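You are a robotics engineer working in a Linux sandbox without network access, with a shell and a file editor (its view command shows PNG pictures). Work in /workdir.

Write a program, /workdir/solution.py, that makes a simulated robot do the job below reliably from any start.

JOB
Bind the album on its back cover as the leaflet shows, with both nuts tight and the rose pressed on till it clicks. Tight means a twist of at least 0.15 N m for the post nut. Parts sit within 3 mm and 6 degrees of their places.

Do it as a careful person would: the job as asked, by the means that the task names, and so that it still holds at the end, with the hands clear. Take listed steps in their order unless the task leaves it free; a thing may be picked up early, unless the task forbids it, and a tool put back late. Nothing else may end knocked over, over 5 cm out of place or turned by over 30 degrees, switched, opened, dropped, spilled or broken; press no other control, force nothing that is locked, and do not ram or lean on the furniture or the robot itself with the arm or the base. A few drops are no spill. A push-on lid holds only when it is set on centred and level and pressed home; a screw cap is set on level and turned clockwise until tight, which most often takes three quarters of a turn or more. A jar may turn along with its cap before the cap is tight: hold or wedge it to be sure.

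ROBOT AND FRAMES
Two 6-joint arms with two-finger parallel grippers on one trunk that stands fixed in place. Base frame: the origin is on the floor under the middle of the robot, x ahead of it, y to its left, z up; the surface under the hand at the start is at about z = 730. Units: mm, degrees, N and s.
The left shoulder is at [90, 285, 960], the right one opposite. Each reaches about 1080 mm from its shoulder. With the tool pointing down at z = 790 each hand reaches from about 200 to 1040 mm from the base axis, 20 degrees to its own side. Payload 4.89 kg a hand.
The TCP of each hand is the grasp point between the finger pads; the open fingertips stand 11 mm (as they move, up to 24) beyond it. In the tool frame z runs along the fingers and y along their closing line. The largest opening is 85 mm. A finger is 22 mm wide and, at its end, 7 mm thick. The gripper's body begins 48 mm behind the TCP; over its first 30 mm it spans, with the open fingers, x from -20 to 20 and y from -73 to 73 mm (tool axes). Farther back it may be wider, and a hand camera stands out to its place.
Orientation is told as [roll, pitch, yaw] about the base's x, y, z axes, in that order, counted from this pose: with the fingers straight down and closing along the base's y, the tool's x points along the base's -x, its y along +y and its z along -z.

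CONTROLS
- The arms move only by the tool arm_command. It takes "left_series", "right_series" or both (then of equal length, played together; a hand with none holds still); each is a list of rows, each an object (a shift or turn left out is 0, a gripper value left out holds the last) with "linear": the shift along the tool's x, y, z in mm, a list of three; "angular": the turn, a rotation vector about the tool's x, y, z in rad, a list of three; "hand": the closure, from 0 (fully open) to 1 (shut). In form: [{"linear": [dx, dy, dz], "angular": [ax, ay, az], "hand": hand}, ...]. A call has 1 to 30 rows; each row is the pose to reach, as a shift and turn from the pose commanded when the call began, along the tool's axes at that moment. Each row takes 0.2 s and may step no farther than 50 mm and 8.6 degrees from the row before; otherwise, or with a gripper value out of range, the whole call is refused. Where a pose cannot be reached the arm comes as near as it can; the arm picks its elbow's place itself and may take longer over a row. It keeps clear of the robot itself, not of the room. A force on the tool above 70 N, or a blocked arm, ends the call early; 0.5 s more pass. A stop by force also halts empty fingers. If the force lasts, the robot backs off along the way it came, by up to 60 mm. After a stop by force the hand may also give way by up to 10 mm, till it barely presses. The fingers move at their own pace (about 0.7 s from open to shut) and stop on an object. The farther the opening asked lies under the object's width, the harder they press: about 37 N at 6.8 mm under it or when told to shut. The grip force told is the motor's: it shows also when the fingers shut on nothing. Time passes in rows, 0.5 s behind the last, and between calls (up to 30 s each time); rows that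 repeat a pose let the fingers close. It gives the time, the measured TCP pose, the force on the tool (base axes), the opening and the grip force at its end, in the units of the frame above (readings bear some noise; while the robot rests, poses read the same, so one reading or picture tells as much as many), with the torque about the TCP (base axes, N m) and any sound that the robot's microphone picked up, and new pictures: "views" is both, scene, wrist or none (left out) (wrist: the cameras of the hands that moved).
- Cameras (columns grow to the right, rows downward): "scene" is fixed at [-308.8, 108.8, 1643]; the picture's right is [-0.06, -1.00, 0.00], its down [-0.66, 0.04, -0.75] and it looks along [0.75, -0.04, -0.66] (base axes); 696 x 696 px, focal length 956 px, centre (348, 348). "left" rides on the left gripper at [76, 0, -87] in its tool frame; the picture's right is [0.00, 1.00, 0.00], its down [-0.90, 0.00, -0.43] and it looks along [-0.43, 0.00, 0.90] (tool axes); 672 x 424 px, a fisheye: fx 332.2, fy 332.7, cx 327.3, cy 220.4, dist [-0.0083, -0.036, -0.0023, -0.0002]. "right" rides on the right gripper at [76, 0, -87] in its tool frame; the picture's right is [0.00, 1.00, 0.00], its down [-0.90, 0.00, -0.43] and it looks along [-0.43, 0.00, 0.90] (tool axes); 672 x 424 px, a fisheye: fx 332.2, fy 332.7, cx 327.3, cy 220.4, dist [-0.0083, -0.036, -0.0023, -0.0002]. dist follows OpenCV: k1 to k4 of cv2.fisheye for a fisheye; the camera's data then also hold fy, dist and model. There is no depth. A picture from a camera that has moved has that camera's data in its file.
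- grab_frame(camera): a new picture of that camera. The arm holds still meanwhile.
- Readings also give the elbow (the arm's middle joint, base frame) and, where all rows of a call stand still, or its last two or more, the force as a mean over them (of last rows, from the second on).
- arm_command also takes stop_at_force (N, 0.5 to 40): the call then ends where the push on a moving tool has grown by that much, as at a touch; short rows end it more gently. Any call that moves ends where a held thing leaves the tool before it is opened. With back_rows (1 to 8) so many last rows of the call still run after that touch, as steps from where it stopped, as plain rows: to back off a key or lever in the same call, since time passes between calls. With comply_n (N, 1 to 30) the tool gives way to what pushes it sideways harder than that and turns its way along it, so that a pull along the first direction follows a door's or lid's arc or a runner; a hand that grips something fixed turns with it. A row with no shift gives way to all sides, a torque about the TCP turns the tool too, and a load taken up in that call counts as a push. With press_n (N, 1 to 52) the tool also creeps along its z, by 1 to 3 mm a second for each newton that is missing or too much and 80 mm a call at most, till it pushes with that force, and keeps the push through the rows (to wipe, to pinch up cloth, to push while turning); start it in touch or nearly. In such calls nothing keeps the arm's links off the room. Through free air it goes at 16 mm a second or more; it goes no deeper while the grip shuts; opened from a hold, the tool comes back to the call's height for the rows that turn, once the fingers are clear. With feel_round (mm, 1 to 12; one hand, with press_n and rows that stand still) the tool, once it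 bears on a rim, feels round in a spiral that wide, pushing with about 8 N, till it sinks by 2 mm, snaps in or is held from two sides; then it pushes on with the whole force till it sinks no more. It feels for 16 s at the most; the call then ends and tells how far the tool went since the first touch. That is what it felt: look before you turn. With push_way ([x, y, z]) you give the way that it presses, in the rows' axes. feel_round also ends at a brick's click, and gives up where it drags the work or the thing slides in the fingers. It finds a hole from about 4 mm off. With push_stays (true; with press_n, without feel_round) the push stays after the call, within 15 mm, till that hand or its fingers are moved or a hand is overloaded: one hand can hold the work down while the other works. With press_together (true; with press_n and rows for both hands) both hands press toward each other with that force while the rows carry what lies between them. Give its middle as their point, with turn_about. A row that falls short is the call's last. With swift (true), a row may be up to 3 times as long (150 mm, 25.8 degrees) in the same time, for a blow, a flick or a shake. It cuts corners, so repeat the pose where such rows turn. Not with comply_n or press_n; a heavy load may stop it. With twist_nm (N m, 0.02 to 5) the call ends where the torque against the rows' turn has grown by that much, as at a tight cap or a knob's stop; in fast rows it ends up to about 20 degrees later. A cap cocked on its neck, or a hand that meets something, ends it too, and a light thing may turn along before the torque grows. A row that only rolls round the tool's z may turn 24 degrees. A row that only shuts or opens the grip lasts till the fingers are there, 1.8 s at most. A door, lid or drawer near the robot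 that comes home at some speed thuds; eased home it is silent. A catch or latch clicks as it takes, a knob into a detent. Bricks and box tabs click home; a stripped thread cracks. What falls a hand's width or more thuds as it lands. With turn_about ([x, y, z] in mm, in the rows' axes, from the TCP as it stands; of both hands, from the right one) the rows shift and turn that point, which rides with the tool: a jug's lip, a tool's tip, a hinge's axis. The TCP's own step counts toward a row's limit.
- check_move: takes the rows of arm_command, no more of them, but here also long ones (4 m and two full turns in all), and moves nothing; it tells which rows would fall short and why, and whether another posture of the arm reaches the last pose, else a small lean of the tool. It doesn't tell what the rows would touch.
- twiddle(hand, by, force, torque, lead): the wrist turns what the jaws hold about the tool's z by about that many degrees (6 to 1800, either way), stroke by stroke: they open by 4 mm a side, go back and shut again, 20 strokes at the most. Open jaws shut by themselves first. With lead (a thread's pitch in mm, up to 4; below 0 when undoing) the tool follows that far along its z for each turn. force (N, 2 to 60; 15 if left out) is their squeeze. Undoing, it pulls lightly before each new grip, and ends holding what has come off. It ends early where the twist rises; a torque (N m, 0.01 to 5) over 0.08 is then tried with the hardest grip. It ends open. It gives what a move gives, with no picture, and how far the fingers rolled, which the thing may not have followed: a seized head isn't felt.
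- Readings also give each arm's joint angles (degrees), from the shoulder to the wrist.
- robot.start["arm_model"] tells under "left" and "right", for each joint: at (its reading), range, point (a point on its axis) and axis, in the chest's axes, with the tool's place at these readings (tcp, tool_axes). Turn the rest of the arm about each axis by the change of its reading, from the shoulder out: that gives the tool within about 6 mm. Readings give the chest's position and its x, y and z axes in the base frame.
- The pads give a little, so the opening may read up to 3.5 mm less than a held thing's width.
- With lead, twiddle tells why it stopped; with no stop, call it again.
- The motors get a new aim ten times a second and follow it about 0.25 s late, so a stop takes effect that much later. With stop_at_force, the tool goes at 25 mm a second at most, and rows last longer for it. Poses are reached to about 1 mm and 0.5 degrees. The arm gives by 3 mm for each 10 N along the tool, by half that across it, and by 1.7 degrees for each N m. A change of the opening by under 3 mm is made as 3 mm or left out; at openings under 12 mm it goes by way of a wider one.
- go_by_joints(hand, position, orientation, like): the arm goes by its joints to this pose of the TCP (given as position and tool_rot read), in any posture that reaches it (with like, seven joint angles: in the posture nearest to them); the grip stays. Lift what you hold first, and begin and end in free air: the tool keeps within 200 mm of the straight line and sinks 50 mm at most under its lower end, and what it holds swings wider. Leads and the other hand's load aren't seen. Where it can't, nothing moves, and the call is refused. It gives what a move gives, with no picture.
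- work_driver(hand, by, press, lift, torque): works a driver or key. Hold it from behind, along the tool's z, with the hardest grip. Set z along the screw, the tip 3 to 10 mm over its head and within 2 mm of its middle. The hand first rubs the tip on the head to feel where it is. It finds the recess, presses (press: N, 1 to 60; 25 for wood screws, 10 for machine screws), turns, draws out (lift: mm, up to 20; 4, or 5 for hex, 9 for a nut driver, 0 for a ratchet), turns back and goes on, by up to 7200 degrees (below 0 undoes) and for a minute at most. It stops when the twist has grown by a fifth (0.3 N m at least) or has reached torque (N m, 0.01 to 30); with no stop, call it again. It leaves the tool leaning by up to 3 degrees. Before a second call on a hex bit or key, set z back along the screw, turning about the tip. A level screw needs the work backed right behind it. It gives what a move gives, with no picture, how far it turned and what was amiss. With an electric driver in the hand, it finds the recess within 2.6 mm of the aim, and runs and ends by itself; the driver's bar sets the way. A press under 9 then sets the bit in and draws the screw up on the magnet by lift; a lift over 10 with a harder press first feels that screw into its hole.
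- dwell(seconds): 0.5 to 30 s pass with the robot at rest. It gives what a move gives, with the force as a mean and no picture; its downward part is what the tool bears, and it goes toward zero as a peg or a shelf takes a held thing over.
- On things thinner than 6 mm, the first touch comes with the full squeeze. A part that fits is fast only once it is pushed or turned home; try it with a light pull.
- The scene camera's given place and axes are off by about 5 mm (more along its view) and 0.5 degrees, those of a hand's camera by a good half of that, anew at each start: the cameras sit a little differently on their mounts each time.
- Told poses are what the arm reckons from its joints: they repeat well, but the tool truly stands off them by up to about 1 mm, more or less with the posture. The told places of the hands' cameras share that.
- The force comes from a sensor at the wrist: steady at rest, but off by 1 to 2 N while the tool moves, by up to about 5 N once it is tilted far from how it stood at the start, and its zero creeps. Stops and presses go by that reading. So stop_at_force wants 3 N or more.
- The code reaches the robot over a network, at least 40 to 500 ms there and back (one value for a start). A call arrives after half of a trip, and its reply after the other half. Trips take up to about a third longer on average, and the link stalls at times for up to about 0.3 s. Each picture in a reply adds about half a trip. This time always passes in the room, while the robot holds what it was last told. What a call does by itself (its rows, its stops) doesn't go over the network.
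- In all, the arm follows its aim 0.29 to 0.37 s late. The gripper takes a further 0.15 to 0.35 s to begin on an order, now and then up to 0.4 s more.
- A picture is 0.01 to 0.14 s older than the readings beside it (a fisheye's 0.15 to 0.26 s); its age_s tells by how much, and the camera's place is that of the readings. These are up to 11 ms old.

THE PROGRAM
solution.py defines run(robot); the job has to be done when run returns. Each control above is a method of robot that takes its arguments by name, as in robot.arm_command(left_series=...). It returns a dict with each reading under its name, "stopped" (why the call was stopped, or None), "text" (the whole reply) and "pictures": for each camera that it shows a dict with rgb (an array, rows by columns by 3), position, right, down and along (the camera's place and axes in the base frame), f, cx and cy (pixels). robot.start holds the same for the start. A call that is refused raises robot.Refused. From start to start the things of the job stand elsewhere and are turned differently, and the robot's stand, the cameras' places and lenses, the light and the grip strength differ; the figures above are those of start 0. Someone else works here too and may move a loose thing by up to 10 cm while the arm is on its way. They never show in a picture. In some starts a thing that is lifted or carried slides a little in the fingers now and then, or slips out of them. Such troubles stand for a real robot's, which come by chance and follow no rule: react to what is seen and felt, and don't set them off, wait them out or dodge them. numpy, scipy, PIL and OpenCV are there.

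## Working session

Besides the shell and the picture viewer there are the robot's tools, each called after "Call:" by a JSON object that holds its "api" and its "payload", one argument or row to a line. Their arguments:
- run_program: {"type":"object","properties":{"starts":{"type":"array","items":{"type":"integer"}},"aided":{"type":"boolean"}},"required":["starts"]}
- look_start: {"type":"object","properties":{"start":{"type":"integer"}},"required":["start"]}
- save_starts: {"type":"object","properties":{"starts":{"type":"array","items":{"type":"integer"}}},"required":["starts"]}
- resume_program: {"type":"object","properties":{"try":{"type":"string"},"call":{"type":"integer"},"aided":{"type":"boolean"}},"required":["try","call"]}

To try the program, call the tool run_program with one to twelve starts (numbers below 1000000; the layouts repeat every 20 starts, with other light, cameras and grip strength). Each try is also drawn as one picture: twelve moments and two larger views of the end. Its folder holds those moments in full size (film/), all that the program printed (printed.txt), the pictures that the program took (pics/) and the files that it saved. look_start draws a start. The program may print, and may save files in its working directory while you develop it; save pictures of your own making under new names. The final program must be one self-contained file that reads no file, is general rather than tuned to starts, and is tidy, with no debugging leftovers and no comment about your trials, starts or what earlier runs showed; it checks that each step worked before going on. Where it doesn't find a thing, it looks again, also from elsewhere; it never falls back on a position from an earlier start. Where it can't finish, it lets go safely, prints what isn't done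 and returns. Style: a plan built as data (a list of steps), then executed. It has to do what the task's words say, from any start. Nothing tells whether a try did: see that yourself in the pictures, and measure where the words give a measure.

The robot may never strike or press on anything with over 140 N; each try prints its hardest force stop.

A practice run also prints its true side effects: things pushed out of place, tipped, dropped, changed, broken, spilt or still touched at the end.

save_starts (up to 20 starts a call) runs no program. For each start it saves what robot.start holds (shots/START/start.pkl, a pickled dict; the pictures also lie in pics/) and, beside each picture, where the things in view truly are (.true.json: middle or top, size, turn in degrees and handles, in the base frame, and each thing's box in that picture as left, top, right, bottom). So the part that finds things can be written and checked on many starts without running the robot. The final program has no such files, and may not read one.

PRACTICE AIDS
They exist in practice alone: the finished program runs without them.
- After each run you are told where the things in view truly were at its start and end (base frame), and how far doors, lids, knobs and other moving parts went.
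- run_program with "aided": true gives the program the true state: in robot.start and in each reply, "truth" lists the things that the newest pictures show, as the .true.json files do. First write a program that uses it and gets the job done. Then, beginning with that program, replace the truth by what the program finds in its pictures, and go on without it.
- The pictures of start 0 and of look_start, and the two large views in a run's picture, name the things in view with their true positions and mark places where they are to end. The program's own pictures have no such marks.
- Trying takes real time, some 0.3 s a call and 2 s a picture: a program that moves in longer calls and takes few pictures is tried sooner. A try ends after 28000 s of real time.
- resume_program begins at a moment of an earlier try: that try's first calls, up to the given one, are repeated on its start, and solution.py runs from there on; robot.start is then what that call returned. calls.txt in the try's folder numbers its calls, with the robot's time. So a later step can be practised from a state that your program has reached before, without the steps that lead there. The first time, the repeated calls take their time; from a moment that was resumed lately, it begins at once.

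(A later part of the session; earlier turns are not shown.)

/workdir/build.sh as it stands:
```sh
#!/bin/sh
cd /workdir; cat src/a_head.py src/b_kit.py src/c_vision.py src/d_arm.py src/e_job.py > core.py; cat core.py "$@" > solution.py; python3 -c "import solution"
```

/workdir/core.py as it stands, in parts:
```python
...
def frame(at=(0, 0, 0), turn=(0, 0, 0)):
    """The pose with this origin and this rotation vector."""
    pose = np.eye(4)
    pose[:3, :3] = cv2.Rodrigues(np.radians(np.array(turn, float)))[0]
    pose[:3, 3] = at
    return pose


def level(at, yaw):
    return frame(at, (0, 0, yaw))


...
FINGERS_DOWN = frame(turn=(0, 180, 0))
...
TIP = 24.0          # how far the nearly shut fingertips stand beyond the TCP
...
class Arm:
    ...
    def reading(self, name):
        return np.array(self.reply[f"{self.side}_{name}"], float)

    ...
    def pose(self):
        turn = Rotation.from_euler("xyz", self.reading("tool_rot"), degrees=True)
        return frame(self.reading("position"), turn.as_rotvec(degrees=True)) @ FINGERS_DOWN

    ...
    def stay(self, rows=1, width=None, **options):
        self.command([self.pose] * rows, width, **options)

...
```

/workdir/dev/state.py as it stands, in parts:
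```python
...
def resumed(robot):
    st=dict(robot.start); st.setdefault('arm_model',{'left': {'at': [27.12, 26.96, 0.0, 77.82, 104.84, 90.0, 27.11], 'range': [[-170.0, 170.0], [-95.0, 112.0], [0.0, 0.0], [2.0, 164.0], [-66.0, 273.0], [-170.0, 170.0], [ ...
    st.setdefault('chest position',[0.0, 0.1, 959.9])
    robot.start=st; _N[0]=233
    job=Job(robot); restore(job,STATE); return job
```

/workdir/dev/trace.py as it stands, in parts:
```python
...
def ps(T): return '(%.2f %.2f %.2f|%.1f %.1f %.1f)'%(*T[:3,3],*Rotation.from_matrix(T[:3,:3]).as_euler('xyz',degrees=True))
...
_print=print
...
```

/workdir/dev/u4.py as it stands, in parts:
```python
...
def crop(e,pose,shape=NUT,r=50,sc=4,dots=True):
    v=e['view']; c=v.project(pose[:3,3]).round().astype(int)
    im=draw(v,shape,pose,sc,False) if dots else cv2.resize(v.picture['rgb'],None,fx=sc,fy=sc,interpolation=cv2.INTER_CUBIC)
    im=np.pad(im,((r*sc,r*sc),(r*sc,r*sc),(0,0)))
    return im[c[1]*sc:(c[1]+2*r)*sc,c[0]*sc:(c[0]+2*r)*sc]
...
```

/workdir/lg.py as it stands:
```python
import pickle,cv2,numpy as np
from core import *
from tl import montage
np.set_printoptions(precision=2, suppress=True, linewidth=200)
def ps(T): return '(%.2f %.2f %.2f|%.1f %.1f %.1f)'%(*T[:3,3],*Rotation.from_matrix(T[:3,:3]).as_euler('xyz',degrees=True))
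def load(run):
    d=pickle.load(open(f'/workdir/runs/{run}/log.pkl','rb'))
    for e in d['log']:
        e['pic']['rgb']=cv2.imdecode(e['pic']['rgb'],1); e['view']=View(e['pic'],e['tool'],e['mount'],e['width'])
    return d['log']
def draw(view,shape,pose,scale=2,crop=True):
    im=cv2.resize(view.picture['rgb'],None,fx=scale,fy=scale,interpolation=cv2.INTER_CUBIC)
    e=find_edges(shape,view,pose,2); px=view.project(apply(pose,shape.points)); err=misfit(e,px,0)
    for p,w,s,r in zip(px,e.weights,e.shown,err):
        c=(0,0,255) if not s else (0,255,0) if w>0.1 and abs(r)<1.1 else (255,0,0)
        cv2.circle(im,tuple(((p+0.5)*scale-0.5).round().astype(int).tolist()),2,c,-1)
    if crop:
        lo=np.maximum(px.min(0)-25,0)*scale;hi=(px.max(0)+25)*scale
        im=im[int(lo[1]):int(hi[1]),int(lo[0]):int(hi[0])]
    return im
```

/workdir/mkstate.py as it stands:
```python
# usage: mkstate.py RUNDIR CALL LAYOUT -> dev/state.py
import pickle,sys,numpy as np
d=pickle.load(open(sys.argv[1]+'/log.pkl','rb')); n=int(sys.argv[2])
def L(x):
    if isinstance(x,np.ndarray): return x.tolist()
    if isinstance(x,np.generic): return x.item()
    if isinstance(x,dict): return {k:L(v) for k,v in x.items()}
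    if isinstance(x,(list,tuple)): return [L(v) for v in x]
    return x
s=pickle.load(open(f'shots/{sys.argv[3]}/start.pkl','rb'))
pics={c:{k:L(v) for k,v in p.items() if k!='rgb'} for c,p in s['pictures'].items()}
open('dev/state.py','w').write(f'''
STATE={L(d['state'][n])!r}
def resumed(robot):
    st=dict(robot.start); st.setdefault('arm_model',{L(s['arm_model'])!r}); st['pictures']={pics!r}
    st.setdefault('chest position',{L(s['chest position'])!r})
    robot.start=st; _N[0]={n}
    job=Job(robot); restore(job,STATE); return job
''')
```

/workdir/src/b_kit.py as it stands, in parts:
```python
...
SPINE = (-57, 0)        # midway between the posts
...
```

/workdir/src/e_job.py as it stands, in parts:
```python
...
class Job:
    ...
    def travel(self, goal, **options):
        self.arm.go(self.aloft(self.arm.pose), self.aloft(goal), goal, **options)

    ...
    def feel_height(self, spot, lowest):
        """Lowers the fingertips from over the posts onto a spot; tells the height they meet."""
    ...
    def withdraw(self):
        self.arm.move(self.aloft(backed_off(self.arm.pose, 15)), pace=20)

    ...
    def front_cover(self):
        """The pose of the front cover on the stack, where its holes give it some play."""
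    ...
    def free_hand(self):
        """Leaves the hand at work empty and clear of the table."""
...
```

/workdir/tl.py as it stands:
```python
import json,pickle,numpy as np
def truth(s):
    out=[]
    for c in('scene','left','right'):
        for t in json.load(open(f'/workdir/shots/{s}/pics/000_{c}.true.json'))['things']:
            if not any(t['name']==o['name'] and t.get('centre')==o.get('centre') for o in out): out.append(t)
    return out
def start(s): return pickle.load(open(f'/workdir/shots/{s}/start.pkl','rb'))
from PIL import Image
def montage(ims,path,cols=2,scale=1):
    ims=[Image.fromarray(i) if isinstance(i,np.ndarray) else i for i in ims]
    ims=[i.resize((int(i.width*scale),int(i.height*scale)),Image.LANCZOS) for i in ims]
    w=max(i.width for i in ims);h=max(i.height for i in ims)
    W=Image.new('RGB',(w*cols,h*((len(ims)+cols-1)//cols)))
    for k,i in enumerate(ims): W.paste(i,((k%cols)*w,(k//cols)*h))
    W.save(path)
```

Call:
{"api": "run_program", "payload": {
  "starts": [72,73,79,60,64,66,69,77,81,85]
}}

```text
start 72: the program ran to its end; ended at 832 s after 344 calls; force stops 0; side effects: none; picture: runs/022_start72/film.png
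truly, at the start (base frame, mm): green album page middle [577.0, 378.0, 742.0], turned 125.0 degrees; spine spacer middle [693.0, 226.0, 740.0], turned -41.0 degrees; yellow album page middle [904.0, -185.0, 742.0], turned 27.0 degrees; spine spacer middle [702.0, 173.0, 740.0], turned -37.0 degrees; pink album page middle [1026.0, -86.0, 742.0], turned -44.0 degrees; spine spacer middle [594.0, 127.0, 740.0], turned -48.0 degrees; blue album page middle [523.0, 233.0, 742.0], turned -48.0 degrees; spine spacer middle [771.0, -122.0, 740.0], turned 140.0 degrees; front cover middle [672.0, -7.0, 742.0], turned -44.0 degrees; post nut middle [396.0, 216.0, 742.0], turned -16.0 degrees; post nut middle [447.0, 160.0, 742.0], turned 21.0 degrees; cover rose middle [924.0, -37.0, 745.0], turned -139.0 degrees; album project board middle [742.0, 64.0, 735.0], turned -45.0 degrees; back cover middle [764.0, 85.0, 767.0], turned -45.0 degrees
truly, at the end (base frame, mm): green album page middle [763.0, 85.0, 746.0], turned -45.0 degrees; spine spacer middle [723.0, 125.0, 781.0], turned -45.0 degrees; yellow album page middle [763.0, 85.0, 757.0], turned -45.0 degrees; spine spacer middle [723.0, 126.0, 770.0], turned -45.0 degrees; pink album page middle [764.0, 86.0, 768.0], turned -45.0 degrees; spine spacer middle [723.0, 125.0, 758.0], turned -45.0 degrees; blue album page middle [764.0, 86.0, 780.0], turned -45.0 degrees; spine spacer middle [723.0, 126.0, 747.0], turned 135.0 degrees; front cover middle [765.0, 85.0, 793.0], turned -45.0 degrees; post nut middle [702.0, 103.0, 796.0], turned 43.0 degrees; post nut middle [746.0, 147.0, 796.0], turned 71.0 degrees; cover rose middle [816.0, 71.0, 799.0], turned -46.0 degrees
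[342] The album is bound.

start 73: the program ran to its end; ended at 955 s after 342 calls; force stops 0; side effects: none; picture: runs/022_start73/film.png
truly, at the start (base frame, mm): green album page middle [574.0, 314.0, 742.0], turned -33.0 degrees; spine spacer middle [658.0, 191.0, 740.0], turned -41.0 degrees; yellow album page middle [877.0, -191.0, 742.0], turned -49.0 degrees; spine spacer middle [887.0, -12.0, 740.0], turned 126.0 degrees; pink album page middle [992.0, -101.0, 742.0], turned 117.0 degrees; spine spacer middle [519.0, 85.0, 740.0], turned -48.0 degrees; blue album page middle [488.0, 198.0, 742.0], turned -48.0 degrees; spine spacer middle [771.0, -120.0, 740.0], turned -39.0 degrees; front cover middle [623.0, -39.0, 742.0], turned 45.0 degrees; post nut middle [414.0, 145.0, 742.0], turned -45.0 degrees; post nut middle [366.0, 154.0, 742.0], turned -6.0 degrees; cover rose middle [822.0, -292.0, 745.0], turned -40.0 degrees; album project board middle [707.0, 28.0, 735.0], turned -45.0 degrees; back cover middle [728.0, 49.0, 767.0], turned -45.0 degrees
truly, at the end (base frame, mm): green album page middle [728.0, 51.0, 746.0], turned -45.0 degrees; spine spacer middle [688.0, 90.0, 758.0], turned -45.0 degrees; yellow album page middle [729.0, 51.0, 757.0], turned -45.0 degrees; spine spacer middle [688.0, 91.0, 781.0], turned 135.0 degrees; pink album page middle [729.0, 50.0, 768.0], turned -45.0 degrees; spine spacer middle [688.0, 90.0, 770.0], turned -45.0 degrees; blue album page middle [729.0, 50.0, 780.0], turned -45.0 degrees; spine spacer middle [688.0, 91.0, 747.0], turned -45.0 degrees; front cover middle [728.0, 50.0, 792.0], turned -45.0 degrees; post nut middle [710.0, 112.0, 795.0], turned -83.0 degrees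; post nut middle [666.0, 69.0, 795.0], turned -59.0 degrees; cover rose middle [779.0, 36.0, 798.0], turned -45.0 degrees
[340] The album is bound.

start 79: the program ran to its end; ended at 938 s after 347 calls; force stops 0; side effects: none; picture: runs/022_start79/film.png
truly, at the start (base frame, mm): green album page middle [619.0, 284.0, 742.0], turned 107.0 degrees; spine spacer middle [667.0, 142.0, 740.0], turned 163.0 degrees; yellow album page middle [912.0, -226.0, 742.0], turned -49.0 degrees; spine spacer middle [857.0, 92.0, 740.0], turned -52.0 degrees; pink album page middle [1044.0, -107.0, 742.0], turned -41.0 degrees; spine spacer middle [594.0, 57.0, 740.0], turned -48.0 degrees; blue album page middle [523.0, 163.0, 742.0], turned -48.0 degrees; spine spacer middle [832.0, -148.0, 740.0], turned 156.0 degrees; front cover middle [683.0, -93.0, 742.0], turned -56.0 degrees; post nut middle [430.0, 141.0, 742.0], turned 58.0 degrees; post nut middle [477.0, 69.0, 742.0], turned -96.0 degrees; cover rose middle [926.0, -23.0, 745.0], turned -57.0 degrees; album project board middle [742.0, -7.0, 735.0], turned -45.0 degrees; back cover middle [764.0, 14.0, 767.0], turned -45.0 degrees
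truly, at the end (base frame, mm): green album page middle [763.0, 14.0, 746.0], turned -45.0 degrees; spine spacer middle [724.0, 54.0, 747.0], turned 135.0 degrees; yellow album page middle [764.0, 14.0, 757.0], turned -45.0 degrees; spine spacer middle [724.0, 54.0, 781.0], turned -45.0 degrees; pink album page middle [764.0, 13.0, 768.0], turned -45.0 degrees; spine spacer middle [724.0, 54.0, 758.0], turned -45.0 degrees; blue album page middle [763.0, 14.0, 780.0], turned -46.0 degrees; spine spacer middle [723.0, 54.0, 770.0], turned 135.0 degrees; front cover middle [764.0, 15.0, 792.0], turned -45.0 degrees; post nut middle [701.0, 32.0, 795.0], turned 24.0 degrees; post nut middle [745.0, 76.0, 795.0], turned -111.0 degrees; cover rose middle [815.0, 1.0, 798.0], turned -45.0 degrees
[345] The album is bound.

start 60: the program ran to its end; ended at 1030 s after 378 calls; force stops 0; side effects: none; picture: runs/022_start60/film.png
truly, at the start (base frame, mm): green album page middle [593.0, 335.0, 742.0], turned 79.0 degrees; spine spacer middle [665.0, 146.0, 740.0], turned 35.0 degrees; yellow album page middle [912.0, -226.0, 742.0], turned -49.0 degrees; spine spacer middle [878.0, 4.0, 740.0], turned -139.0 degrees; pink album page middle [1039.0, -155.0, 742.0], turned 137.0 degrees; spine spacer middle [594.0, 57.0, 740.0], turned -48.0 degrees; blue album page middle [523.0, 163.0, 742.0], turned -48.0 degrees; spine spacer middle [806.0, -156.0, 740.0], turned -39.0 degrees; front cover middle [662.0, -79.0, 742.0], turned -24.0 degrees; post nut middle [683.0, 247.0, 742.0], turned 51.0 degrees; post nut middle [404.0, 153.0, 742.0], turned -94.0 degrees; cover rose middle [795.0, -265.0, 745.0], turned 76.0 degrees; album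 project board middle [742.0, -7.0, 735.0], turned -45.0 degrees; back cover middle [764.0, 14.0, 767.0], turned -45.0 degrees
truly, at the end (base frame, mm): green album page middle [764.0, 14.0, 746.0], turned -44.0 degrees; spine spacer middle [723.0, 55.0, 758.0], turned 136.0 degrees; yellow album page middle [763.0, 14.0, 757.0], turned -45.0 degrees; spine spacer middle [723.0, 54.0, 781.0], turned -45.0 degrees; pink album page middle [763.0, 14.0, 768.0], turned -44.0 degrees; spine spacer middle [724.0, 53.0, 747.0], turned -44.0 degrees; blue album page middle [764.0, 14.0, 780.0], turned -44.0 degrees; spine spacer middle [723.0, 54.0, 770.0], turned -44.0 degrees; front cover middle [763.0, 14.0, 792.0], turned -45.0 degrees; post nut middle [745.0, 76.0, 795.0], turned -18.0 degrees; post nut middle [701.0, 32.0, 795.0], turned -144.0 degrees; cover rose middle [814.0, 0.0, 798.0], turned -45.0 degrees
[171] put on the third spacer: the fingers missed the spacer
[376] The album is bound.

start 64: the program ran to its end; ended at 930 s after 342 calls; force stops 0; side effects: none; picture: runs/022_start64/film.png
truly, at the start (base frame, mm): green album page middle [551.0, -242.0, 742.0], turned 33.0 degrees; spine spacer middle [500.0, -380.0, 740.0], turned -86.0 degrees; yellow album page middle [355.0, -844.0, 742.0], turned 10.0 degrees; spine spacer middle [530.0, -508.0, 740.0], turned 12.0 degrees; pink album page middle [518.0, -835.0, 742.0], turned -88.0 degrees; spine spacer middle [286.0, -354.0, 740.0], turned 172.0 degrees; blue album page middle [385.0, -255.0, 742.0], turned -93.0 degrees; spine spacer middle [319.0, -683.0, 740.0], turned -110.0 degrees; front cover middle [320.0, -530.0, 742.0], turned -89.0 degrees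; post nut middle [295.0, -240.0, 742.0], turned -90.0 degrees; post nut middle [295.0, -188.0, 742.0], turned 137.0 degrees; cover rose middle [271.0, -751.0, 745.0], turned 75.0 degrees; folded yellow t-shirt middle [455.0, -1055.0, 761.0], turned -89.0 degrees; folded yellow t-shirt middle [465.0, -1050.0, 740.0], turned -91.0 degrees
truly, at the end (base frame, mm): green album page middle [451.0, -530.0, 746.0], turned -90.0 degrees; spine spacer middle [451.0, -473.0, 747.0], turned -90.0 degrees; yellow album page middle [451.0, -530.0, 757.0], turned -90.0 degrees; spine spacer middle [451.0, -473.0, 770.0], turned 90.0 degrees; pink album page middle [450.0, -530.0, 768.0], turned -91.0 degrees; spine spacer middle [451.0, -473.0, 781.0], turned -90.0 degrees; blue album page middle [451.0, -529.0, 780.0], turned -90.0 degrees; spine spacer middle [451.0, -473.0, 758.0], turned -90.0 degrees; front cover middle [451.0, -530.0, 792.0], turned -90.0 degrees; post nut middle [420.0, -473.0, 795.0], turned -161.0 degrees; post nut middle [482.0, -473.0, 795.0], turned 77.0 degrees; cover rose middle [477.0, -576.0, 798.0], turned -90.0 degrees; back cover middle [451.0, -530.0, 767.0], turned -90.0 degrees; album project board middle [420.0, -530.0, 735.0], turned -90.0 degrees; album leaflet middle [757.0, -560.0, 863.0], turned -83.0 degrees
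[340] The album is bound.

start 66: the program ran to its end; ended at 845 s after 334 calls; force stops 0; side effects: none; picture: runs/022_start66/film.png
truly, at the start (base frame, mm): green album page middle [530.0, -181.0, 742.0], turned -113.0 degrees; spine spacer middle [500.0, -380.0, 740.0], turned -86.0 degrees; yellow album page middle [385.0, -805.0, 742.0], turned -94.0 degrees; spine spacer middle [585.0, -532.0, 740.0], turned -65.0 degrees; pink album page middle [515.0, -805.0, 742.0], turned -88.0 degrees; spine spacer middle [279.0, -346.0, 740.0], turned -176.0 degrees; blue album page middle [385.0, -255.0, 742.0], turned -93.0 degrees; spine spacer middle [360.0, -680.0, 740.0], turned -84.0 degrees; front cover middle [320.0, -530.0, 742.0], turned -89.0 degrees; post nut middle [295.0, -240.0, 742.0], turned -90.0 degrees; post nut middle [285.0, -183.0, 742.0], turned -118.0 degrees; cover rose middle [269.0, -830.0, 745.0], turned 114.0 degrees; album project board middle [420.0, -530.0, 735.0], turned -90.0 degrees; back cover middle [450.0, -530.0, 767.0], turned -90.0 degrees
truly, at the end (base frame, mm): green album page middle [450.0, -530.0, 746.0], turned -90.0 degrees; spine spacer middle [451.0, -473.0, 758.0], turned -91.0 degrees; yellow album page middle [450.0, -530.0, 757.0], turned -91.0 degrees; spine spacer middle [451.0, -473.0, 747.0], turned -90.0 degrees; pink album page middle [450.0, -530.0, 768.0], turned -91.0 degrees; spine spacer middle [451.0, -473.0, 781.0], turned -91.0 degrees; blue album page middle [450.0, -530.0, 780.0], turned -91.0 degrees; spine spacer middle [451.0, -474.0, 770.0], turned -90.0 degrees; front cover middle [450.0, -529.0, 792.0], turned -90.0 degrees; post nut middle [420.0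, -473.0, 795.0], turned -156.0 degrees; post nut middle [482.0, -473.0, 795.0], turned -172.0 degrees; cover rose middle [476.0, -576.0, 798.0], turned -90.0 degrees; back cover middle [450.0, -530.0, 767.0], turned -90.0 degrees; album project board middle [420.0, -530.0, 735.0], turned -90.0 degrees; album leaflet middle [778.0, -441.0, 863.0], turned -81.0 degrees
[332] The album is bound.

start 69: the program ran to its end; ended at 932 s after 354 calls; force stops 0; side effects: none; picture: runs/022_start69/film.png
truly, at the start (base frame, mm): green album page middle [606.0, 292.0, 742.0], turned 148.0 degrees; spine spacer middle [693.0, 156.0, 740.0], turned -41.0 degrees; yellow album page middle [901.0, -262.0, 742.0], turned -48.0 degrees; spine spacer middle [896.0, 80.0, 739.0], turned 27.0 degrees; pink album page middle [995.0, -101.0, 742.0], turned -46.0 degrees; spine spacer middle [535.0, 2.0, 740.0], turned 99.0 degrees; blue album page middle [523.0, 163.0, 742.0], turned -48.0 degrees; spine spacer middle [788.0, -134.0, 740.0], turned -79.0 degrees; front cover middle [672.0, -78.0, 742.0], turned -44.0 degrees; post nut middle [400.0, 143.0, 742.0], turned -17.0 degrees; post nut middle [472.0, 51.0, 742.0], turned -127.0 degrees; cover rose middle [761.0, -233.0, 745.0], turned 90.0 degrees; album project board middle [742.0, -7.0, 735.0], turned -45.0 degrees; back cover middle [764.0, 14.0, 767.0], turned -45.0 degrees
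truly, at the end (base frame, mm): green album page middle [764.0, 15.0, 746.0], turned -45.0 degrees; spine spacer middle [723.0, 55.0, 770.0], turned -45.0 degrees; yellow album page middle [764.0, 14.0, 757.0], turned -45.0 degrees; spine spacer middle [724.0, 55.0, 781.0], turned 136.0 degrees; pink album page middle [764.0, 15.0, 768.0], turned -45.0 degrees; spine spacer middle [724.0, 54.0, 758.0], turned 135.0 degrees; blue album page middle [764.0, 15.0, 780.0], turned -45.0 degrees; spine spacer middle [724.0, 54.0, 747.0], turned -45.0 degrees; front cover middle [764.0, 15.0, 792.0], turned -45.0 degrees; post nut middle [702.0, 32.0, 795.0], turned -63.0 degrees; post nut middle [745.0, 76.0, 795.0], turned -149.0 degrees; cover rose middle [815.0, 1.0, 798.0], turned -44.0 degrees
[351] The album is bound.

start 77: the program ran to its end; ended at 985 s after 374 calls; force stops 0; side effects: none; picture: runs/022_start77/film.png
truly, at the start (base frame, mm): green album page middle [619.0, 233.0, 742.0], turned 107.0 degrees; spine spacer middle [693.0, 85.0, 740.0], turned -41.0 degrees; yellow album page middle [912.0, -297.0, 742.0], turned -49.0 degrees; spine spacer middle [896.0, 3.0, 740.0], turned 71.0 degrees; pink album page middle [990.0, -144.0, 742.0], turned -18.0 degrees; spine spacer middle [594.0, -14.0, 740.0], turned -48.0 degrees; blue album page middle [523.0, 92.0, 742.0], turned -48.0 degrees; spine spacer middle [745.0, -230.0, 740.0], turned 151.0 degrees; front cover middle [672.0, -148.0, 742.0], turned -44.0 degrees; post nut middle [450.0, 2.0, 742.0], turned -180.0 degrees; post nut middle [518.0, -35.0, 742.0], turned 124.0 degrees; cover rose middle [798.0, -353.0, 745.0], turned 18.0 degrees; album project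 board middle [742.0, -78.0, 735.0], turned -45.0 degrees; back cover middle [764.0, -57.0, 767.0], turned -45.0 degrees; album leaflet middle [952.0, 232.0, 863.0], turned -49.0 degrees
truly, at the end (base frame, mm): green album page middle [764.0, -57.0, 746.0], turned -46.0 degrees; spine spacer middle [724.0, -17.0, 758.0], turned -45.0 degrees; yellow album page middle [765.0, -58.0, 757.0], turned -45.0 degrees; spine spacer middle [724.0, -17.0, 781.0], turned 135.0 degrees; pink album page middle [764.0, -57.0, 768.0], turned -45.0 degrees; spine spacer middle [724.0, -17.0, 747.0], turned -45.0 degrees; blue album page middle [764.0, -57.0, 780.0], turned -46.0 degrees; spine spacer middle [724.0, -17.0, 770.0], turned 134.0 degrees; front cover middle [764.0, -57.0, 792.0], turned -46.0 degrees; post nut middle [746.0, 5.0, 795.0], turned 168.0 degrees; post nut middle [702.0, -38.0, 795.0], turned 97.0 degrees; cover rose middle [815.0, -72.0, 798.0], turned -45.0 degrees
[57] put on the green page: stopped in row 22 (right hand): the held thing left the tool; the commanded pose is now the measured one
[372] The album is bound.

start 81: the program ran to its end; ended at 911 s after 336 calls; force stops 0; side effects: none; picture: runs/022_start81/film.png
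truly, at the start (base frame, mm): green album page middle [549.0, 337.0, 742.0], turned 141.0 degrees; spine spacer middle [710.0, 270.0, 739.0], turned 89.0 degrees; yellow album page middle [877.0, -191.0, 742.0], turned -49.0 degrees; spine spacer middle [878.0, 92.0, 740.0], turned -77.0 degrees; pink album page middle [969.0, -99.0, 742.0], turned -43.0 degrees; spine spacer middle [516.0, 76.0, 740.0], turned 138.0 degrees; blue album page middle [488.0, 198.0, 742.0], turned -48.0 degrees; spine spacer middle [750.0, -125.0, 740.0], turned -39.0 degrees; front cover middle [636.0, -42.0, 742.0], turned -44.0 degrees; post nut middle [414.0, 145.0, 742.0], turned -45.0 degrees; post nut middle [453.0, 115.0, 742.0], turned -32.0 degrees; cover rose middle [755.0, -206.0, 745.0], turned 116.0 degrees; album project board middle [707.0, 28.0, 735.0], turned -45.0 degrees; back cover middle [728.0, 49.0, 767.0], turned -45.0 degrees
truly, at the end (base frame, mm): green album page middle [728.0, 49.0, 746.0], turned -46.0 degrees; spine spacer middle [689.0, 90.0, 770.0], turned 134.0 degrees; yellow album page middle [728.0, 49.0, 757.0], turned -46.0 degrees; spine spacer middle [689.0, 90.0, 781.0], turned -45.0 degrees; pink album page middle [728.0, 49.0, 768.0], turned -45.0 degrees; spine spacer middle [689.0, 90.0, 747.0], turned 134.0 degrees; blue album page middle [728.0, 48.0, 780.0], turned -46.0 degrees; spine spacer middle [688.0, 90.0, 758.0], turned -46.0 degrees; front cover middle [729.0, 50.0, 792.0], turned -45.0 degrees; post nut middle [666.0, 68.0, 795.0], turned -83.0 degrees; post nut middle [710.0, 111.0, 795.0], turned -59.0 degrees; cover rose middle [780.0, 36.0, 798.0], turned -45.0 degrees
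[333] The album is bound.

start 85: the program ran to its end; ended at 941 s after 410 calls; force stops 0; side effects: none; picture: runs/022_start85/film.png
truly, at the start (base frame, mm): green album page middle [544.0, -240.0, 742.0], turned 67.0 degrees; spine spacer middle [474.0, -362.0, 740.0], turned 78.0 degrees; yellow album page middle [385.0, -805.0, 742.0], turned -94.0 degrees; spine spacer middle [486.0, -635.0, 740.0], turned 78.0 degrees; pink album page middle [537.0, -831.0, 742.0], turned 50.0 degrees; spine spacer middle [253.0, -217.0, 738.0], turned -179.0 degrees; blue album page middle [385.0, -255.0, 742.0], turned -93.0 degrees; spine spacer middle [342.0, -645.0, 740.0], turned 104.0 degrees; front cover middle [320.0, -530.0, 742.0], turned -89.0 degrees; post nut middle [295.0, -240.0, 742.0], turned -90.0 degrees; post nut middle [295.0, -300.0, 742.0], turned -90.0 degrees; cover rose middle [497.0, -715.0, 745.0], turned -53.0 degrees; folded yellow t-shirt middle [455.0, -1055.0, 761.0], turned -89.0 degrees; folded yellow t-shirt middle [465.0, -1050.0, 740.0], turned -91.0 degrees; album project board middle [420.0, -530.0, 735.0], turned -90.0 degrees; back cover middle [450.0, -530.0, 767.0], turned -90.0 degrees
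truly, at the end (base frame, mm): green album page middle [451.0, -530.0, 746.0], turned -89.0 degrees; spine spacer middle [451.0, -472.0, 747.0], turned 90.0 degrees; yellow album page middle [451.0, -529.0, 757.0], turned -90.0 degrees; spine spacer middle [450.0, -472.0, 758.0], turned 90.0 degrees; pink album page middle [450.0, -529.0, 768.0], turned -90.0 degrees; spine spacer middle [451.0, -472.0, 781.0], turned 90.0 degrees; blue album page middle [451.0, -529.0, 780.0], turned -90.0 degrees; spine spacer middle [450.0, -473.0, 770.0], turned 90.0 degrees; front cover middle [451.0, -529.0, 792.0], turned -90.0 degrees; post nut middle [481.0, -472.0, 795.0], turned -156.0 degrees; post nut middle [419.0, -473.0, 795.0], turned -162.0 degrees; cover rose middle [478.0, -575.0, 798.0], turned -90.0 degrees; back cover middle [451.0, -529.0, 767.0], turned -90.0 degrees; album project board middle [420.0, -530.0, 735.0], turned -90.0 degrees; album leaflet middle [748.0, -529.0, 863.0], turned -85.0 degrees
[103] put on the second spacer: stopped in row 5 (right hand): the held thing left the tool; the commanded pose is now the measured one
[214] put on the fourth spacer: stopped in row 13 (right hand): the held thing left the tool; the commanded pose is now the measured one
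[269] screw on the first nut: stopped in row 9 (right hand): the held thing left the tool; the commanded pose is now the measured one
[408] The album is bound.
```

```bash
cd /workdir; cp -r src src_022; for r in runs/022*; do echo ${r: -2} $(grep -o "fingers rolled: [0-9]*" $r/trace.txt | cut -d' ' -f3) presses $(grep -c comply_n $r/trace.txt) relay $(grep -c relay $r/trace.txt) lookfor $(grep -c LOOKFOR $r/trace.txt) $(grep -o "cover (.*s0..." $r/trace.txt) $(grep "cpu" $r/trace.txt | cut -c7-14); done; ./tr 022_start60 | grep -B5 -A3 "missed"; ./tr 022_start85 150| grep "LOOKFOR\|EXAM\|felt\|tipped"; ./tr 022_start77 150| grep "LOOKFOR\|EXAM\|felt\|tipped"
```

```text
60 900 900 401 900 900 375 presses 4 relay 2 lookfor 1 cover (-0.35 -0.39 48.87|0.1 0.2 0.4) s0.60 cpu 25.1
64 900 900 376 900 900 376 presses 3 relay 2 lookfor 0 cover (0.04 0.65 49.56|0.2 0.4 0.2) s0.65 cpu 19.7
66 900 900 377 900 900 377 presses 3 relay 1 lookfor 2 cover (-0.57 -0.29 49.12|0.1 0.1 -0.7) s0.60 cpu 20.7
69 900 900 377 900 900 377 presses 3 relay 2 lookfor 0 cover (-0.17 0.50 48.78|-0.3 0.1 0.2) s0.60 cpu 22.7
72 900 814 900 814 presses 3 relay 2 lookfor 0 cover (0.60 0.75 51.00|0.2 0.7 -0.2) s0.55 cpu 23.2
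73 900 900 382 900 900 376 presses 3 relay 2 lookfor 0 cover (-0.56 -0.16 48.82|0.2 0.0 0.4) s0.65 cpu 23.1
77 900 900 374 900 900 374 presses 3 relay 2 lookfor 1 cover (0.10 -0.42 49.18|0.2 0.6 -0.4) s0.55 cpu 23.6
79 900 900 354 900 900 379 presses 3 relay 2 lookfor 0 cover (-0.32 0.73 49.10|-0.2 0.3 0.1) s0.60 cpu 22.2
81 900 900 377 900 900 377 presses 3 relay 1 lookfor 0 cover (0.08 0.84 49.19|-0.3 0.4 0.1) s0.60 cpu 21.3
85 900 900 380 900 900 380 presses 3 relay 2 lookfor 3 cover (-0.67 1.20 48.96|-0.1 0.1 0.5) s0.65 cpu 23.9
[162]   hold (-2.13 0.43 -24.37|-1.4 3.6 0.3) s0.58 w 23.2 F [0.4 0.1 2.6] at (-0.23 0.15 27.63|-1.1 3.5 0.2)
[163] DONE put on the pink page t 334.5
[165] CHOOSE spacer right direct (0.00 0.00 -16.50|0.0 0.0 -90.0)
[167]   follow True (805.60 -155.32 745.60|0.0 0.0 -39.0) s1.00
[169]   follow True (805.66 -155.31 745.22|0.0 0.0 -39.0) s1.00
[171] PRINT put on the third spacer: the fingers missed the spacer
[174] CHOOSE spacer right direct (0.00 0.00 -16.50|0.0 0.0 -90.0)
[176]   follow False (805.66 -155.31 745.22|0.0 0.0 -39.0) s0.00
[180] LOOKFOR spacer (150.34 -90.13 4.92|0.0 0.0 5.9) -> (203.33 -59.65 4.19|0.1 -0.5 8.4)
[6]   felt ((5, 0), -12) -2.74
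[109] LOOKFOR spacer (106.12 36.48 66.88|0.0 0.0 167.9) -> (105.20 35.66 4.29|-0.1 0.6 167.8)
[219] LOOKFOR spacer (-88.84 -12.95 84.37|-0.2 -0.0 10.7) -> (-123.97 -27.09 4.80|0.3 -1.3 22.6)
[274] LOOKFOR nut (-126.24 -24.45 85.70|0.2 -0.2 -38.7) -> (-168.08 -59.33 6.54|-0.1 0.1 0.0)
[285] EXAMINE nut [ 390.79 -361.25  746.34] ('(390.93 -360.92 747.53|0.2 -1.2 -2.1)', (1.1948072831440848))
[6]   felt ((5, 0), -12) 2.52
[24]   felt ((5, 0), -12) 0.50
[62] LOOKFOR green page (0.20 -0.39 74.16|0.1 0.2 0.0) -> (-3.44 3.63 33.52|0.4 27.2 3.9)
```

View /workdir/runs/022_start72/film.png

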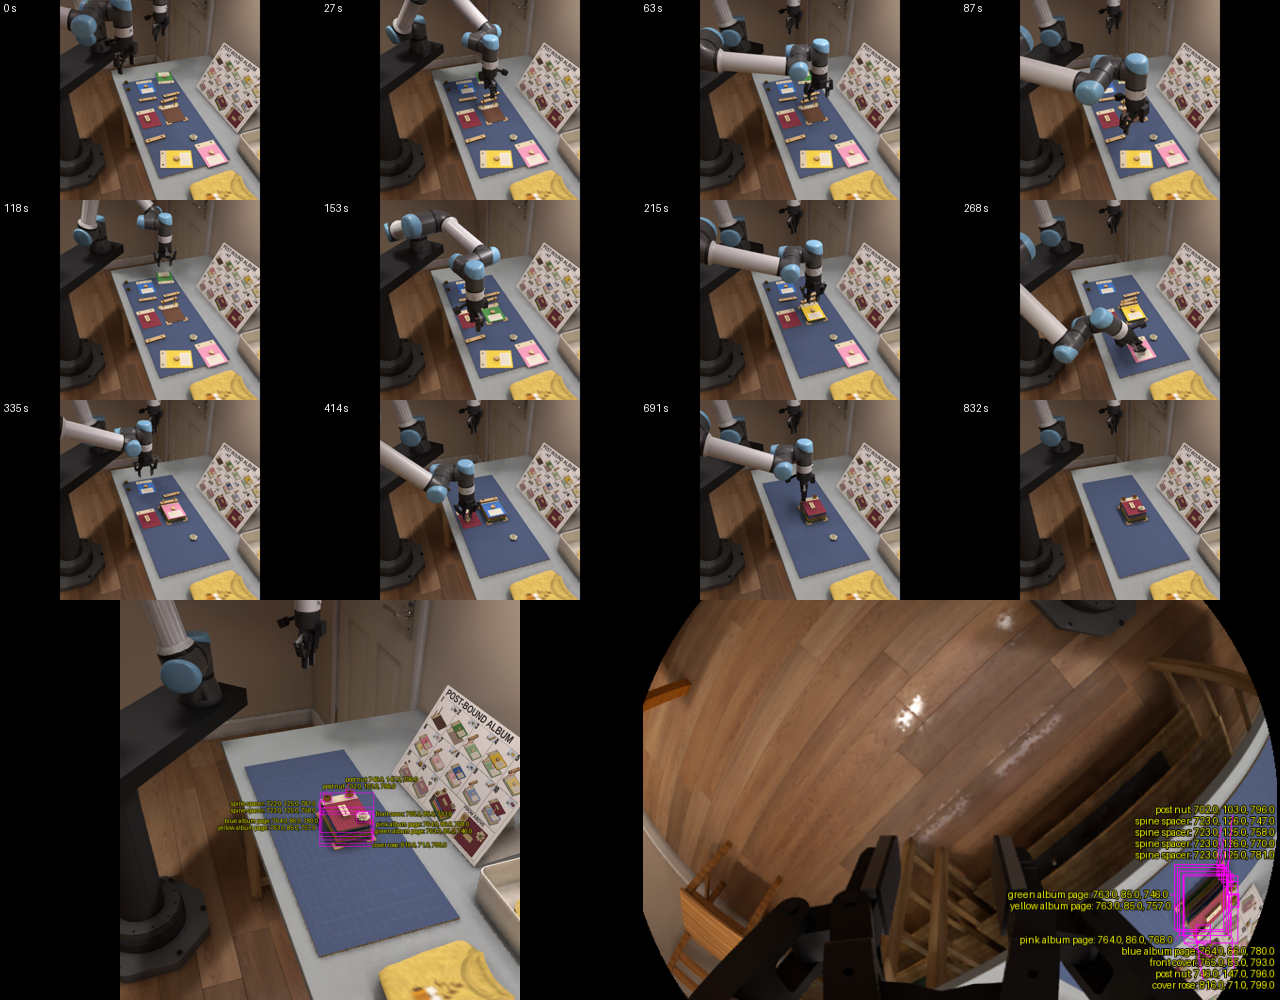

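```bash
cd /workdir && ./tr 022_start72 | sed -n '/DONE put on the blue/,/DONE screw on the first/p' | grep -v "follow\|lifted\|lined"; cat > dev/u11.py <<'E'
from lg import *
from dev.u4 import crop
ims=[]
for r in ('022_start72','022_start79'):
    L=load(r); k=[i for i,e in enumerate(L) if e['held']=='nut']
    for e in (L[k[0]-3],L[k[1]],L[k[2]+3]):
        ims.append(crop(e,e['album']@frame((-57,0,45)),r=88,sc=3,dots=False))
montage(ims,'v/a.png',3)
E
./py dev/u11.py
```

```text
[207] DONE put on the blue page t 375.0
[209] CHOOSE spacer right direct (0.00 0.00 -16.50|0.0 0.0 -90.0)
[217]   hold (-0.02 0.11 -18.20|-0.7 -0.0 -89.7) s0.98 w 20.0 F [-0.1  0.5 -0.6] at (-149.61 50.84 80.50|-0.7 0.2 4.2)
[219]   hold (-0.49 0.02 -17.10|-1.7 -0.4 -89.6) s0.93 w 20.0 F [ 0.2  0.8 -0.1] at (-56.57 -0.42 76.70|-1.1 -0.3 0.4)
[222]   hold (-0.05 0.05 -18.25|-0.9 -0.1 -89.8) s0.80 w 20.0 F [0.2 0.5 0.5] at (-57.08 0.84 60.36|0.9 0.2 -0.4)
[224]   hold (-0.15 0.10 -17.84|-0.8 0.1 -89.9) s0.72 w 20.0 F [0.4 0.6 3. ] at (-57.53 -0.27 45.96|-0.4 0.3 0.0)
[225] DONE put on the fourth spacer t 401.7
[227] CHOOSE front cover right direct (-6.00 8.00 -25.20|0.0 0.0 0.0)
[235]   hold (-5.72 7.96 -25.68|1.5 0.4 0.2) s0.95 w 20.0 F [ 0.   0.4 -0.7] at (0.97 -130.83 72.97|1.3 0.1 1.2)
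[237]   hold (-5.78 8.10 -25.79|0.3 0.6 0.2) s0.98 w 20.0 F [-0.3  0.2  0.3] at (-0.30 0.24 70.84|-0.8 0.4 0.2)
[243]   hold (-5.72 7.95 -25.77|0.6 0.6 0.2) s0.88 w 20.0 F [-0.2  0.5  0. ] at (-0.45 -0.17 55.25|0.5 -0.1 0.3)
[245]   hold (-5.78 7.96 -25.68|0.8 0.9 0.3) s0.93 w 20.0 F [ 0.3 -0.4  3.1] at (0.72 0.39 49.84|0.4 0.6 -0.1)
[246] DONE put on the front cover t 431.8
[248] CHOOSE nut right direct (0.00 0.00 -14.50|0.0 0.0 -90.0)
[256]   hold (-0.22 0.07 -13.99|-0.0 -0.0 -89.9) s1.00 w 21.8 F [ 0.1  0.3 -0.7] at (-277.53 -169.97 85.60|0.2 0.1 6.2)
[258]   hold (-0.29 0.12 -14.00|-0.0 0.0 -89.9) s0.82 w 21.8 F [0.2 0.1 0. ] at (-56.87 31.37 78.80|-0.1 -0.1 -14.9)
[260]   >  {saf: 5} [744.2, 148.3, 821.0] [0.0, 0.3, 0.9] [-0.04, -0.07, 0.03] 21.8 [' touch']
[261]   >  {'press_n': 8, 'comply_n': 2} [744.3, 148.4, 820.9] [-0.9, -0.1, 7.4] [-0.09, 0.0, 0.02] 21.8 []
[263]   hold (-0.25 0.09 -14.00|-0.0 0.1 -89.9) s0.82 w 21.8 F [-0.6  0.1  4. ] at (-57.19 31.04 67.20|-0.1 -0.0 -14.9)
[266]   nut height 6.27 s0.95
[268]   > twiddle  [743.4, 147.9, 818.4] [0.3, 0.0, 0.2] [0.01, 0.01, 0.01] 32.9 ['fingers rolled: 900.0', 'strokes: 7']
[270]   nut height 3.55 s0.91
[272]   > twiddle  [744.8, 147.9, 816.9] [0.3, 0.5, -0.2] [-0.08, -0.01, 0.04] 33.7 ['fingers rolled: 814.0', 'strokes: 7', 'stopped: the twist at the wrist rose to the t
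[274]   nut height 2.11 s0.88
[274] DONE screw on the first nut t 597.1
```

View /workdir/v/a.png

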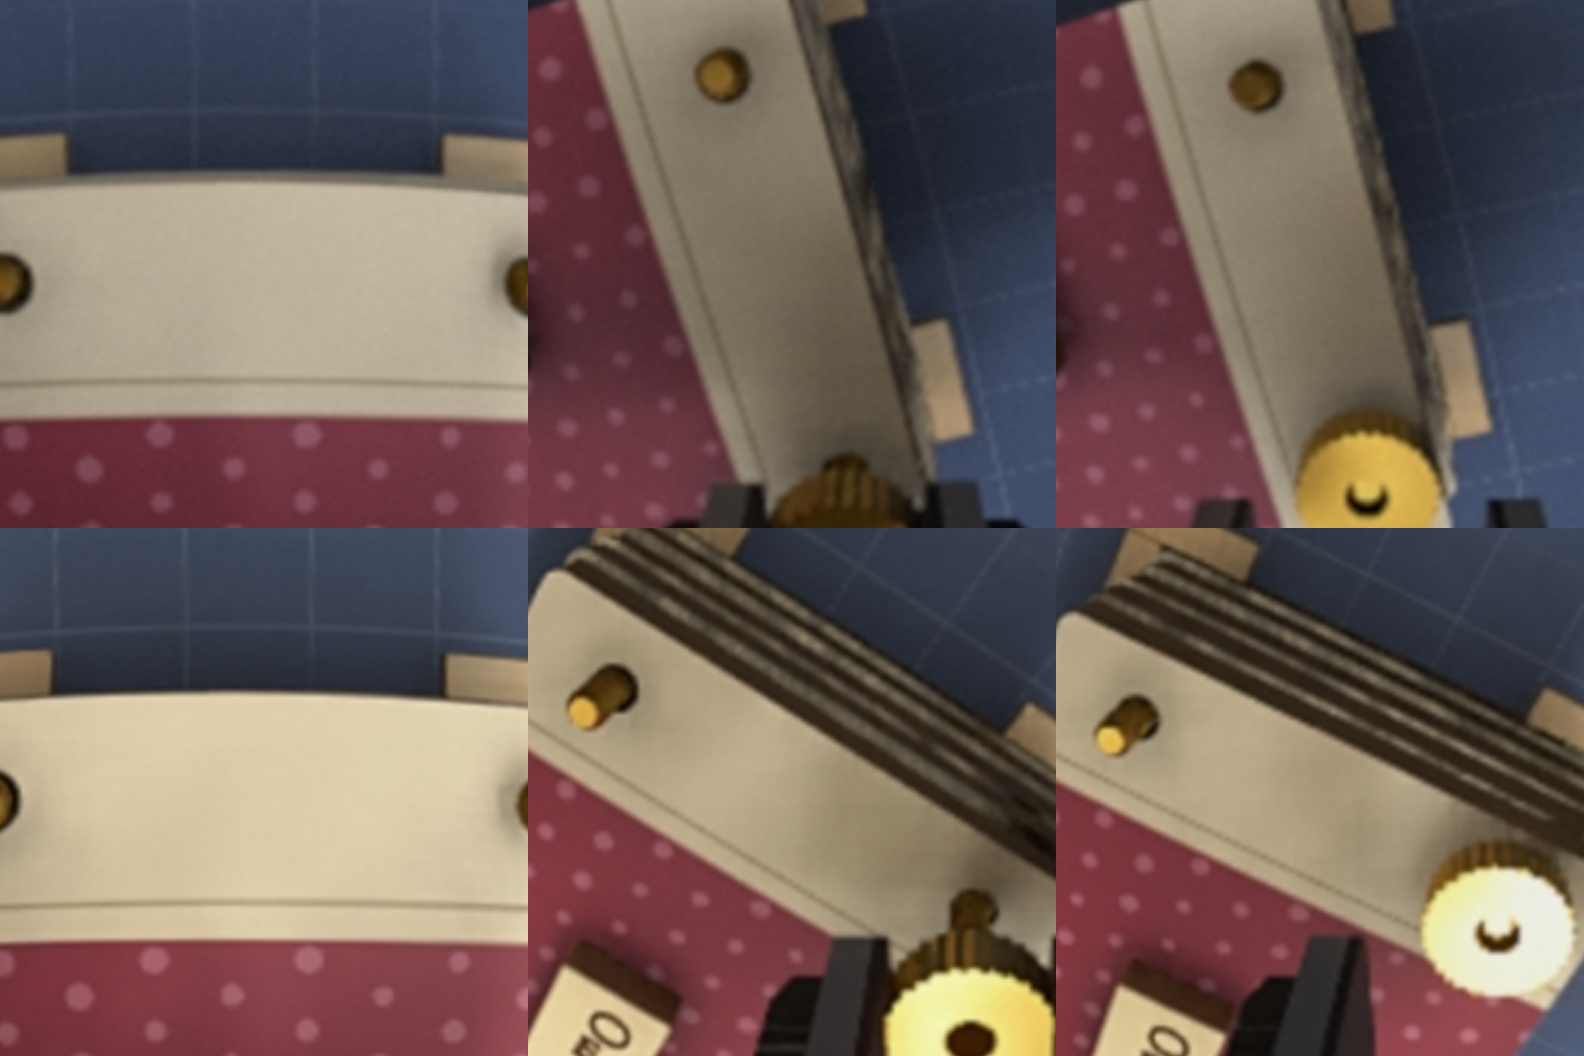

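```bash
cd /workdir && ./py mkstate.py runs/022_start72 246 12 && cat > dev/x5.py <<'E'
def experiment(robot):
    job=resumed(robot); job.free_hand(); arm=job.arm
    def show():
        c=job.front_cover()
        _print(ps(inv(job.album)@c),[(x['name'][:3],x['foot_top_z'],x['tilt']) for x in robot.grab_frame(camera=arm.side)['truth'] if x['name'][:3] in('fro','spi','blu') and x['centre'][2]>775])
    show()
    for spot in (SPINE,SPINE,(-30,0),(40,0)):
        _print(spot,job.feel_height(spot,40))
    show()
    job.travel(job.album@level((*SPINE,51+TIP),0)@FINGERS_DOWN,width=14)
    for f in (4,10,20):
        arm.stay(rows=10,press_n=f); _print(f,arm.pose[2,3]-TIP-job.album[2,3],arm.reading('wrist_force')[2])
    job.withdraw(); show()
E
./build.sh dev/trace.py dev/state.py dev/x5.py
```

```text
(no output)
```

Call:
{"api": "resume_program", "payload": {
  "try": "022_start72",
  "call": 246,
  "aided": true
}}

```text
start 72: the program ran to its end; ended at 483 s after 33 calls; force stops 0; side effects: none; picture: runs/023_start72/film.png
truly, at the start (base frame, mm): green album page middle [577.0, 378.0, 742.0], turned 125.0 degrees; spine spacer middle [693.0, 226.0, 740.0], turned -41.0 degrees; yellow album page middle [904.0, -185.0, 742.0], turned 27.0 degrees; spine spacer middle [702.0, 173.0, 740.0], turned -37.0 degrees; pink album page middle [1026.0, -86.0, 742.0], turned -44.0 degrees; spine spacer middle [594.0, 127.0, 740.0], turned -48.0 degrees; blue album page middle [523.0, 233.0, 742.0], turned -48.0 degrees; spine spacer middle [771.0, -122.0, 740.0], turned 140.0 degrees; front cover middle [672.0, -7.0, 742.0], turned -44.0 degrees; post nut middle [396.0, 216.0, 742.0], turned -16.0 degrees; post nut middle [447.0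, 160.0, 742.0], turned 21.0 degrees; cover rose middle [924.0, -37.0, 745.0], turned -139.0 degrees; album project board middle [742.0, 64.0, 735.0], turned -45.0 degrees; back cover middle [764.0, 85.0, 767.0], turned -45.0 degrees
truly, at the end (base frame, mm): green album page middle [763.0, 86.0, 746.0], turned -45.0 degrees; spine spacer middle [723.0, 126.0, 781.0], turned -45.0 degrees; yellow album page middle [763.0, 86.0, 757.0], turned -45.0 degrees; spine spacer middle [723.0, 126.0, 769.0], turned -45.0 degrees; pink album page middle [764.0, 87.0, 768.0], turned -45.0 degrees; spine spacer middle [723.0, 125.0, 758.0], turned -45.0 degrees; blue album page middle [764.0, 87.0, 779.0], turned -45.0 degrees; spine spacer middle [723.0, 126.0, 747.0], turned 135.0 degrees; front cover middle [764.0, 86.0, 791.0], turned -45.0 degrees; post nut middle [396.0, 216.0, 742.0], turned -16.0 degrees; post nut middle [447.0, 160.0, 742.0], turned 21.0 degrees; cover rose middle [924.0, -37.0, 745.0], turned -139.0 degrees; back cover middle [764.0, 85.0, 767.0], turned -45.0 degrees; album project board middle [742.0, 64.0, 735.0], turned -45.0 degrees; album leaflet middle [1006.0, 302.0, 863.0], turned -42.0 degrees
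(0.43 0.02 49.36|0.5 2.5 -0.2) [('spi', [776.0, 785.0], 0), ('blu', [773.0, 785.0], 0), ('fro', [783.0, 799.0], 2)]
(-57, 0) 50.5
(-57, 0) 50.60000000000002
(-30, 0) 49.60000000000002
(40, 0) 46.5
(0.29 0.25 49.37|-0.0 2.4 -0.1) [('spi', [776.0, 785.0], 0), ('blu', [773.0, 785.0], 0), ('fro', [783.0, 799.0], 2)]
4 50.0 4.6
10 49.90000000000009 9.7
20 49.80000000000007 20.1
(0.23 1.02 49.09|-0.1 1.0 -0.2) [('spi', [776.0, 785.0], 0), ('blu', [773.0, 785.0], 0), ('fro', [784.0, 797.0], 0)]
```

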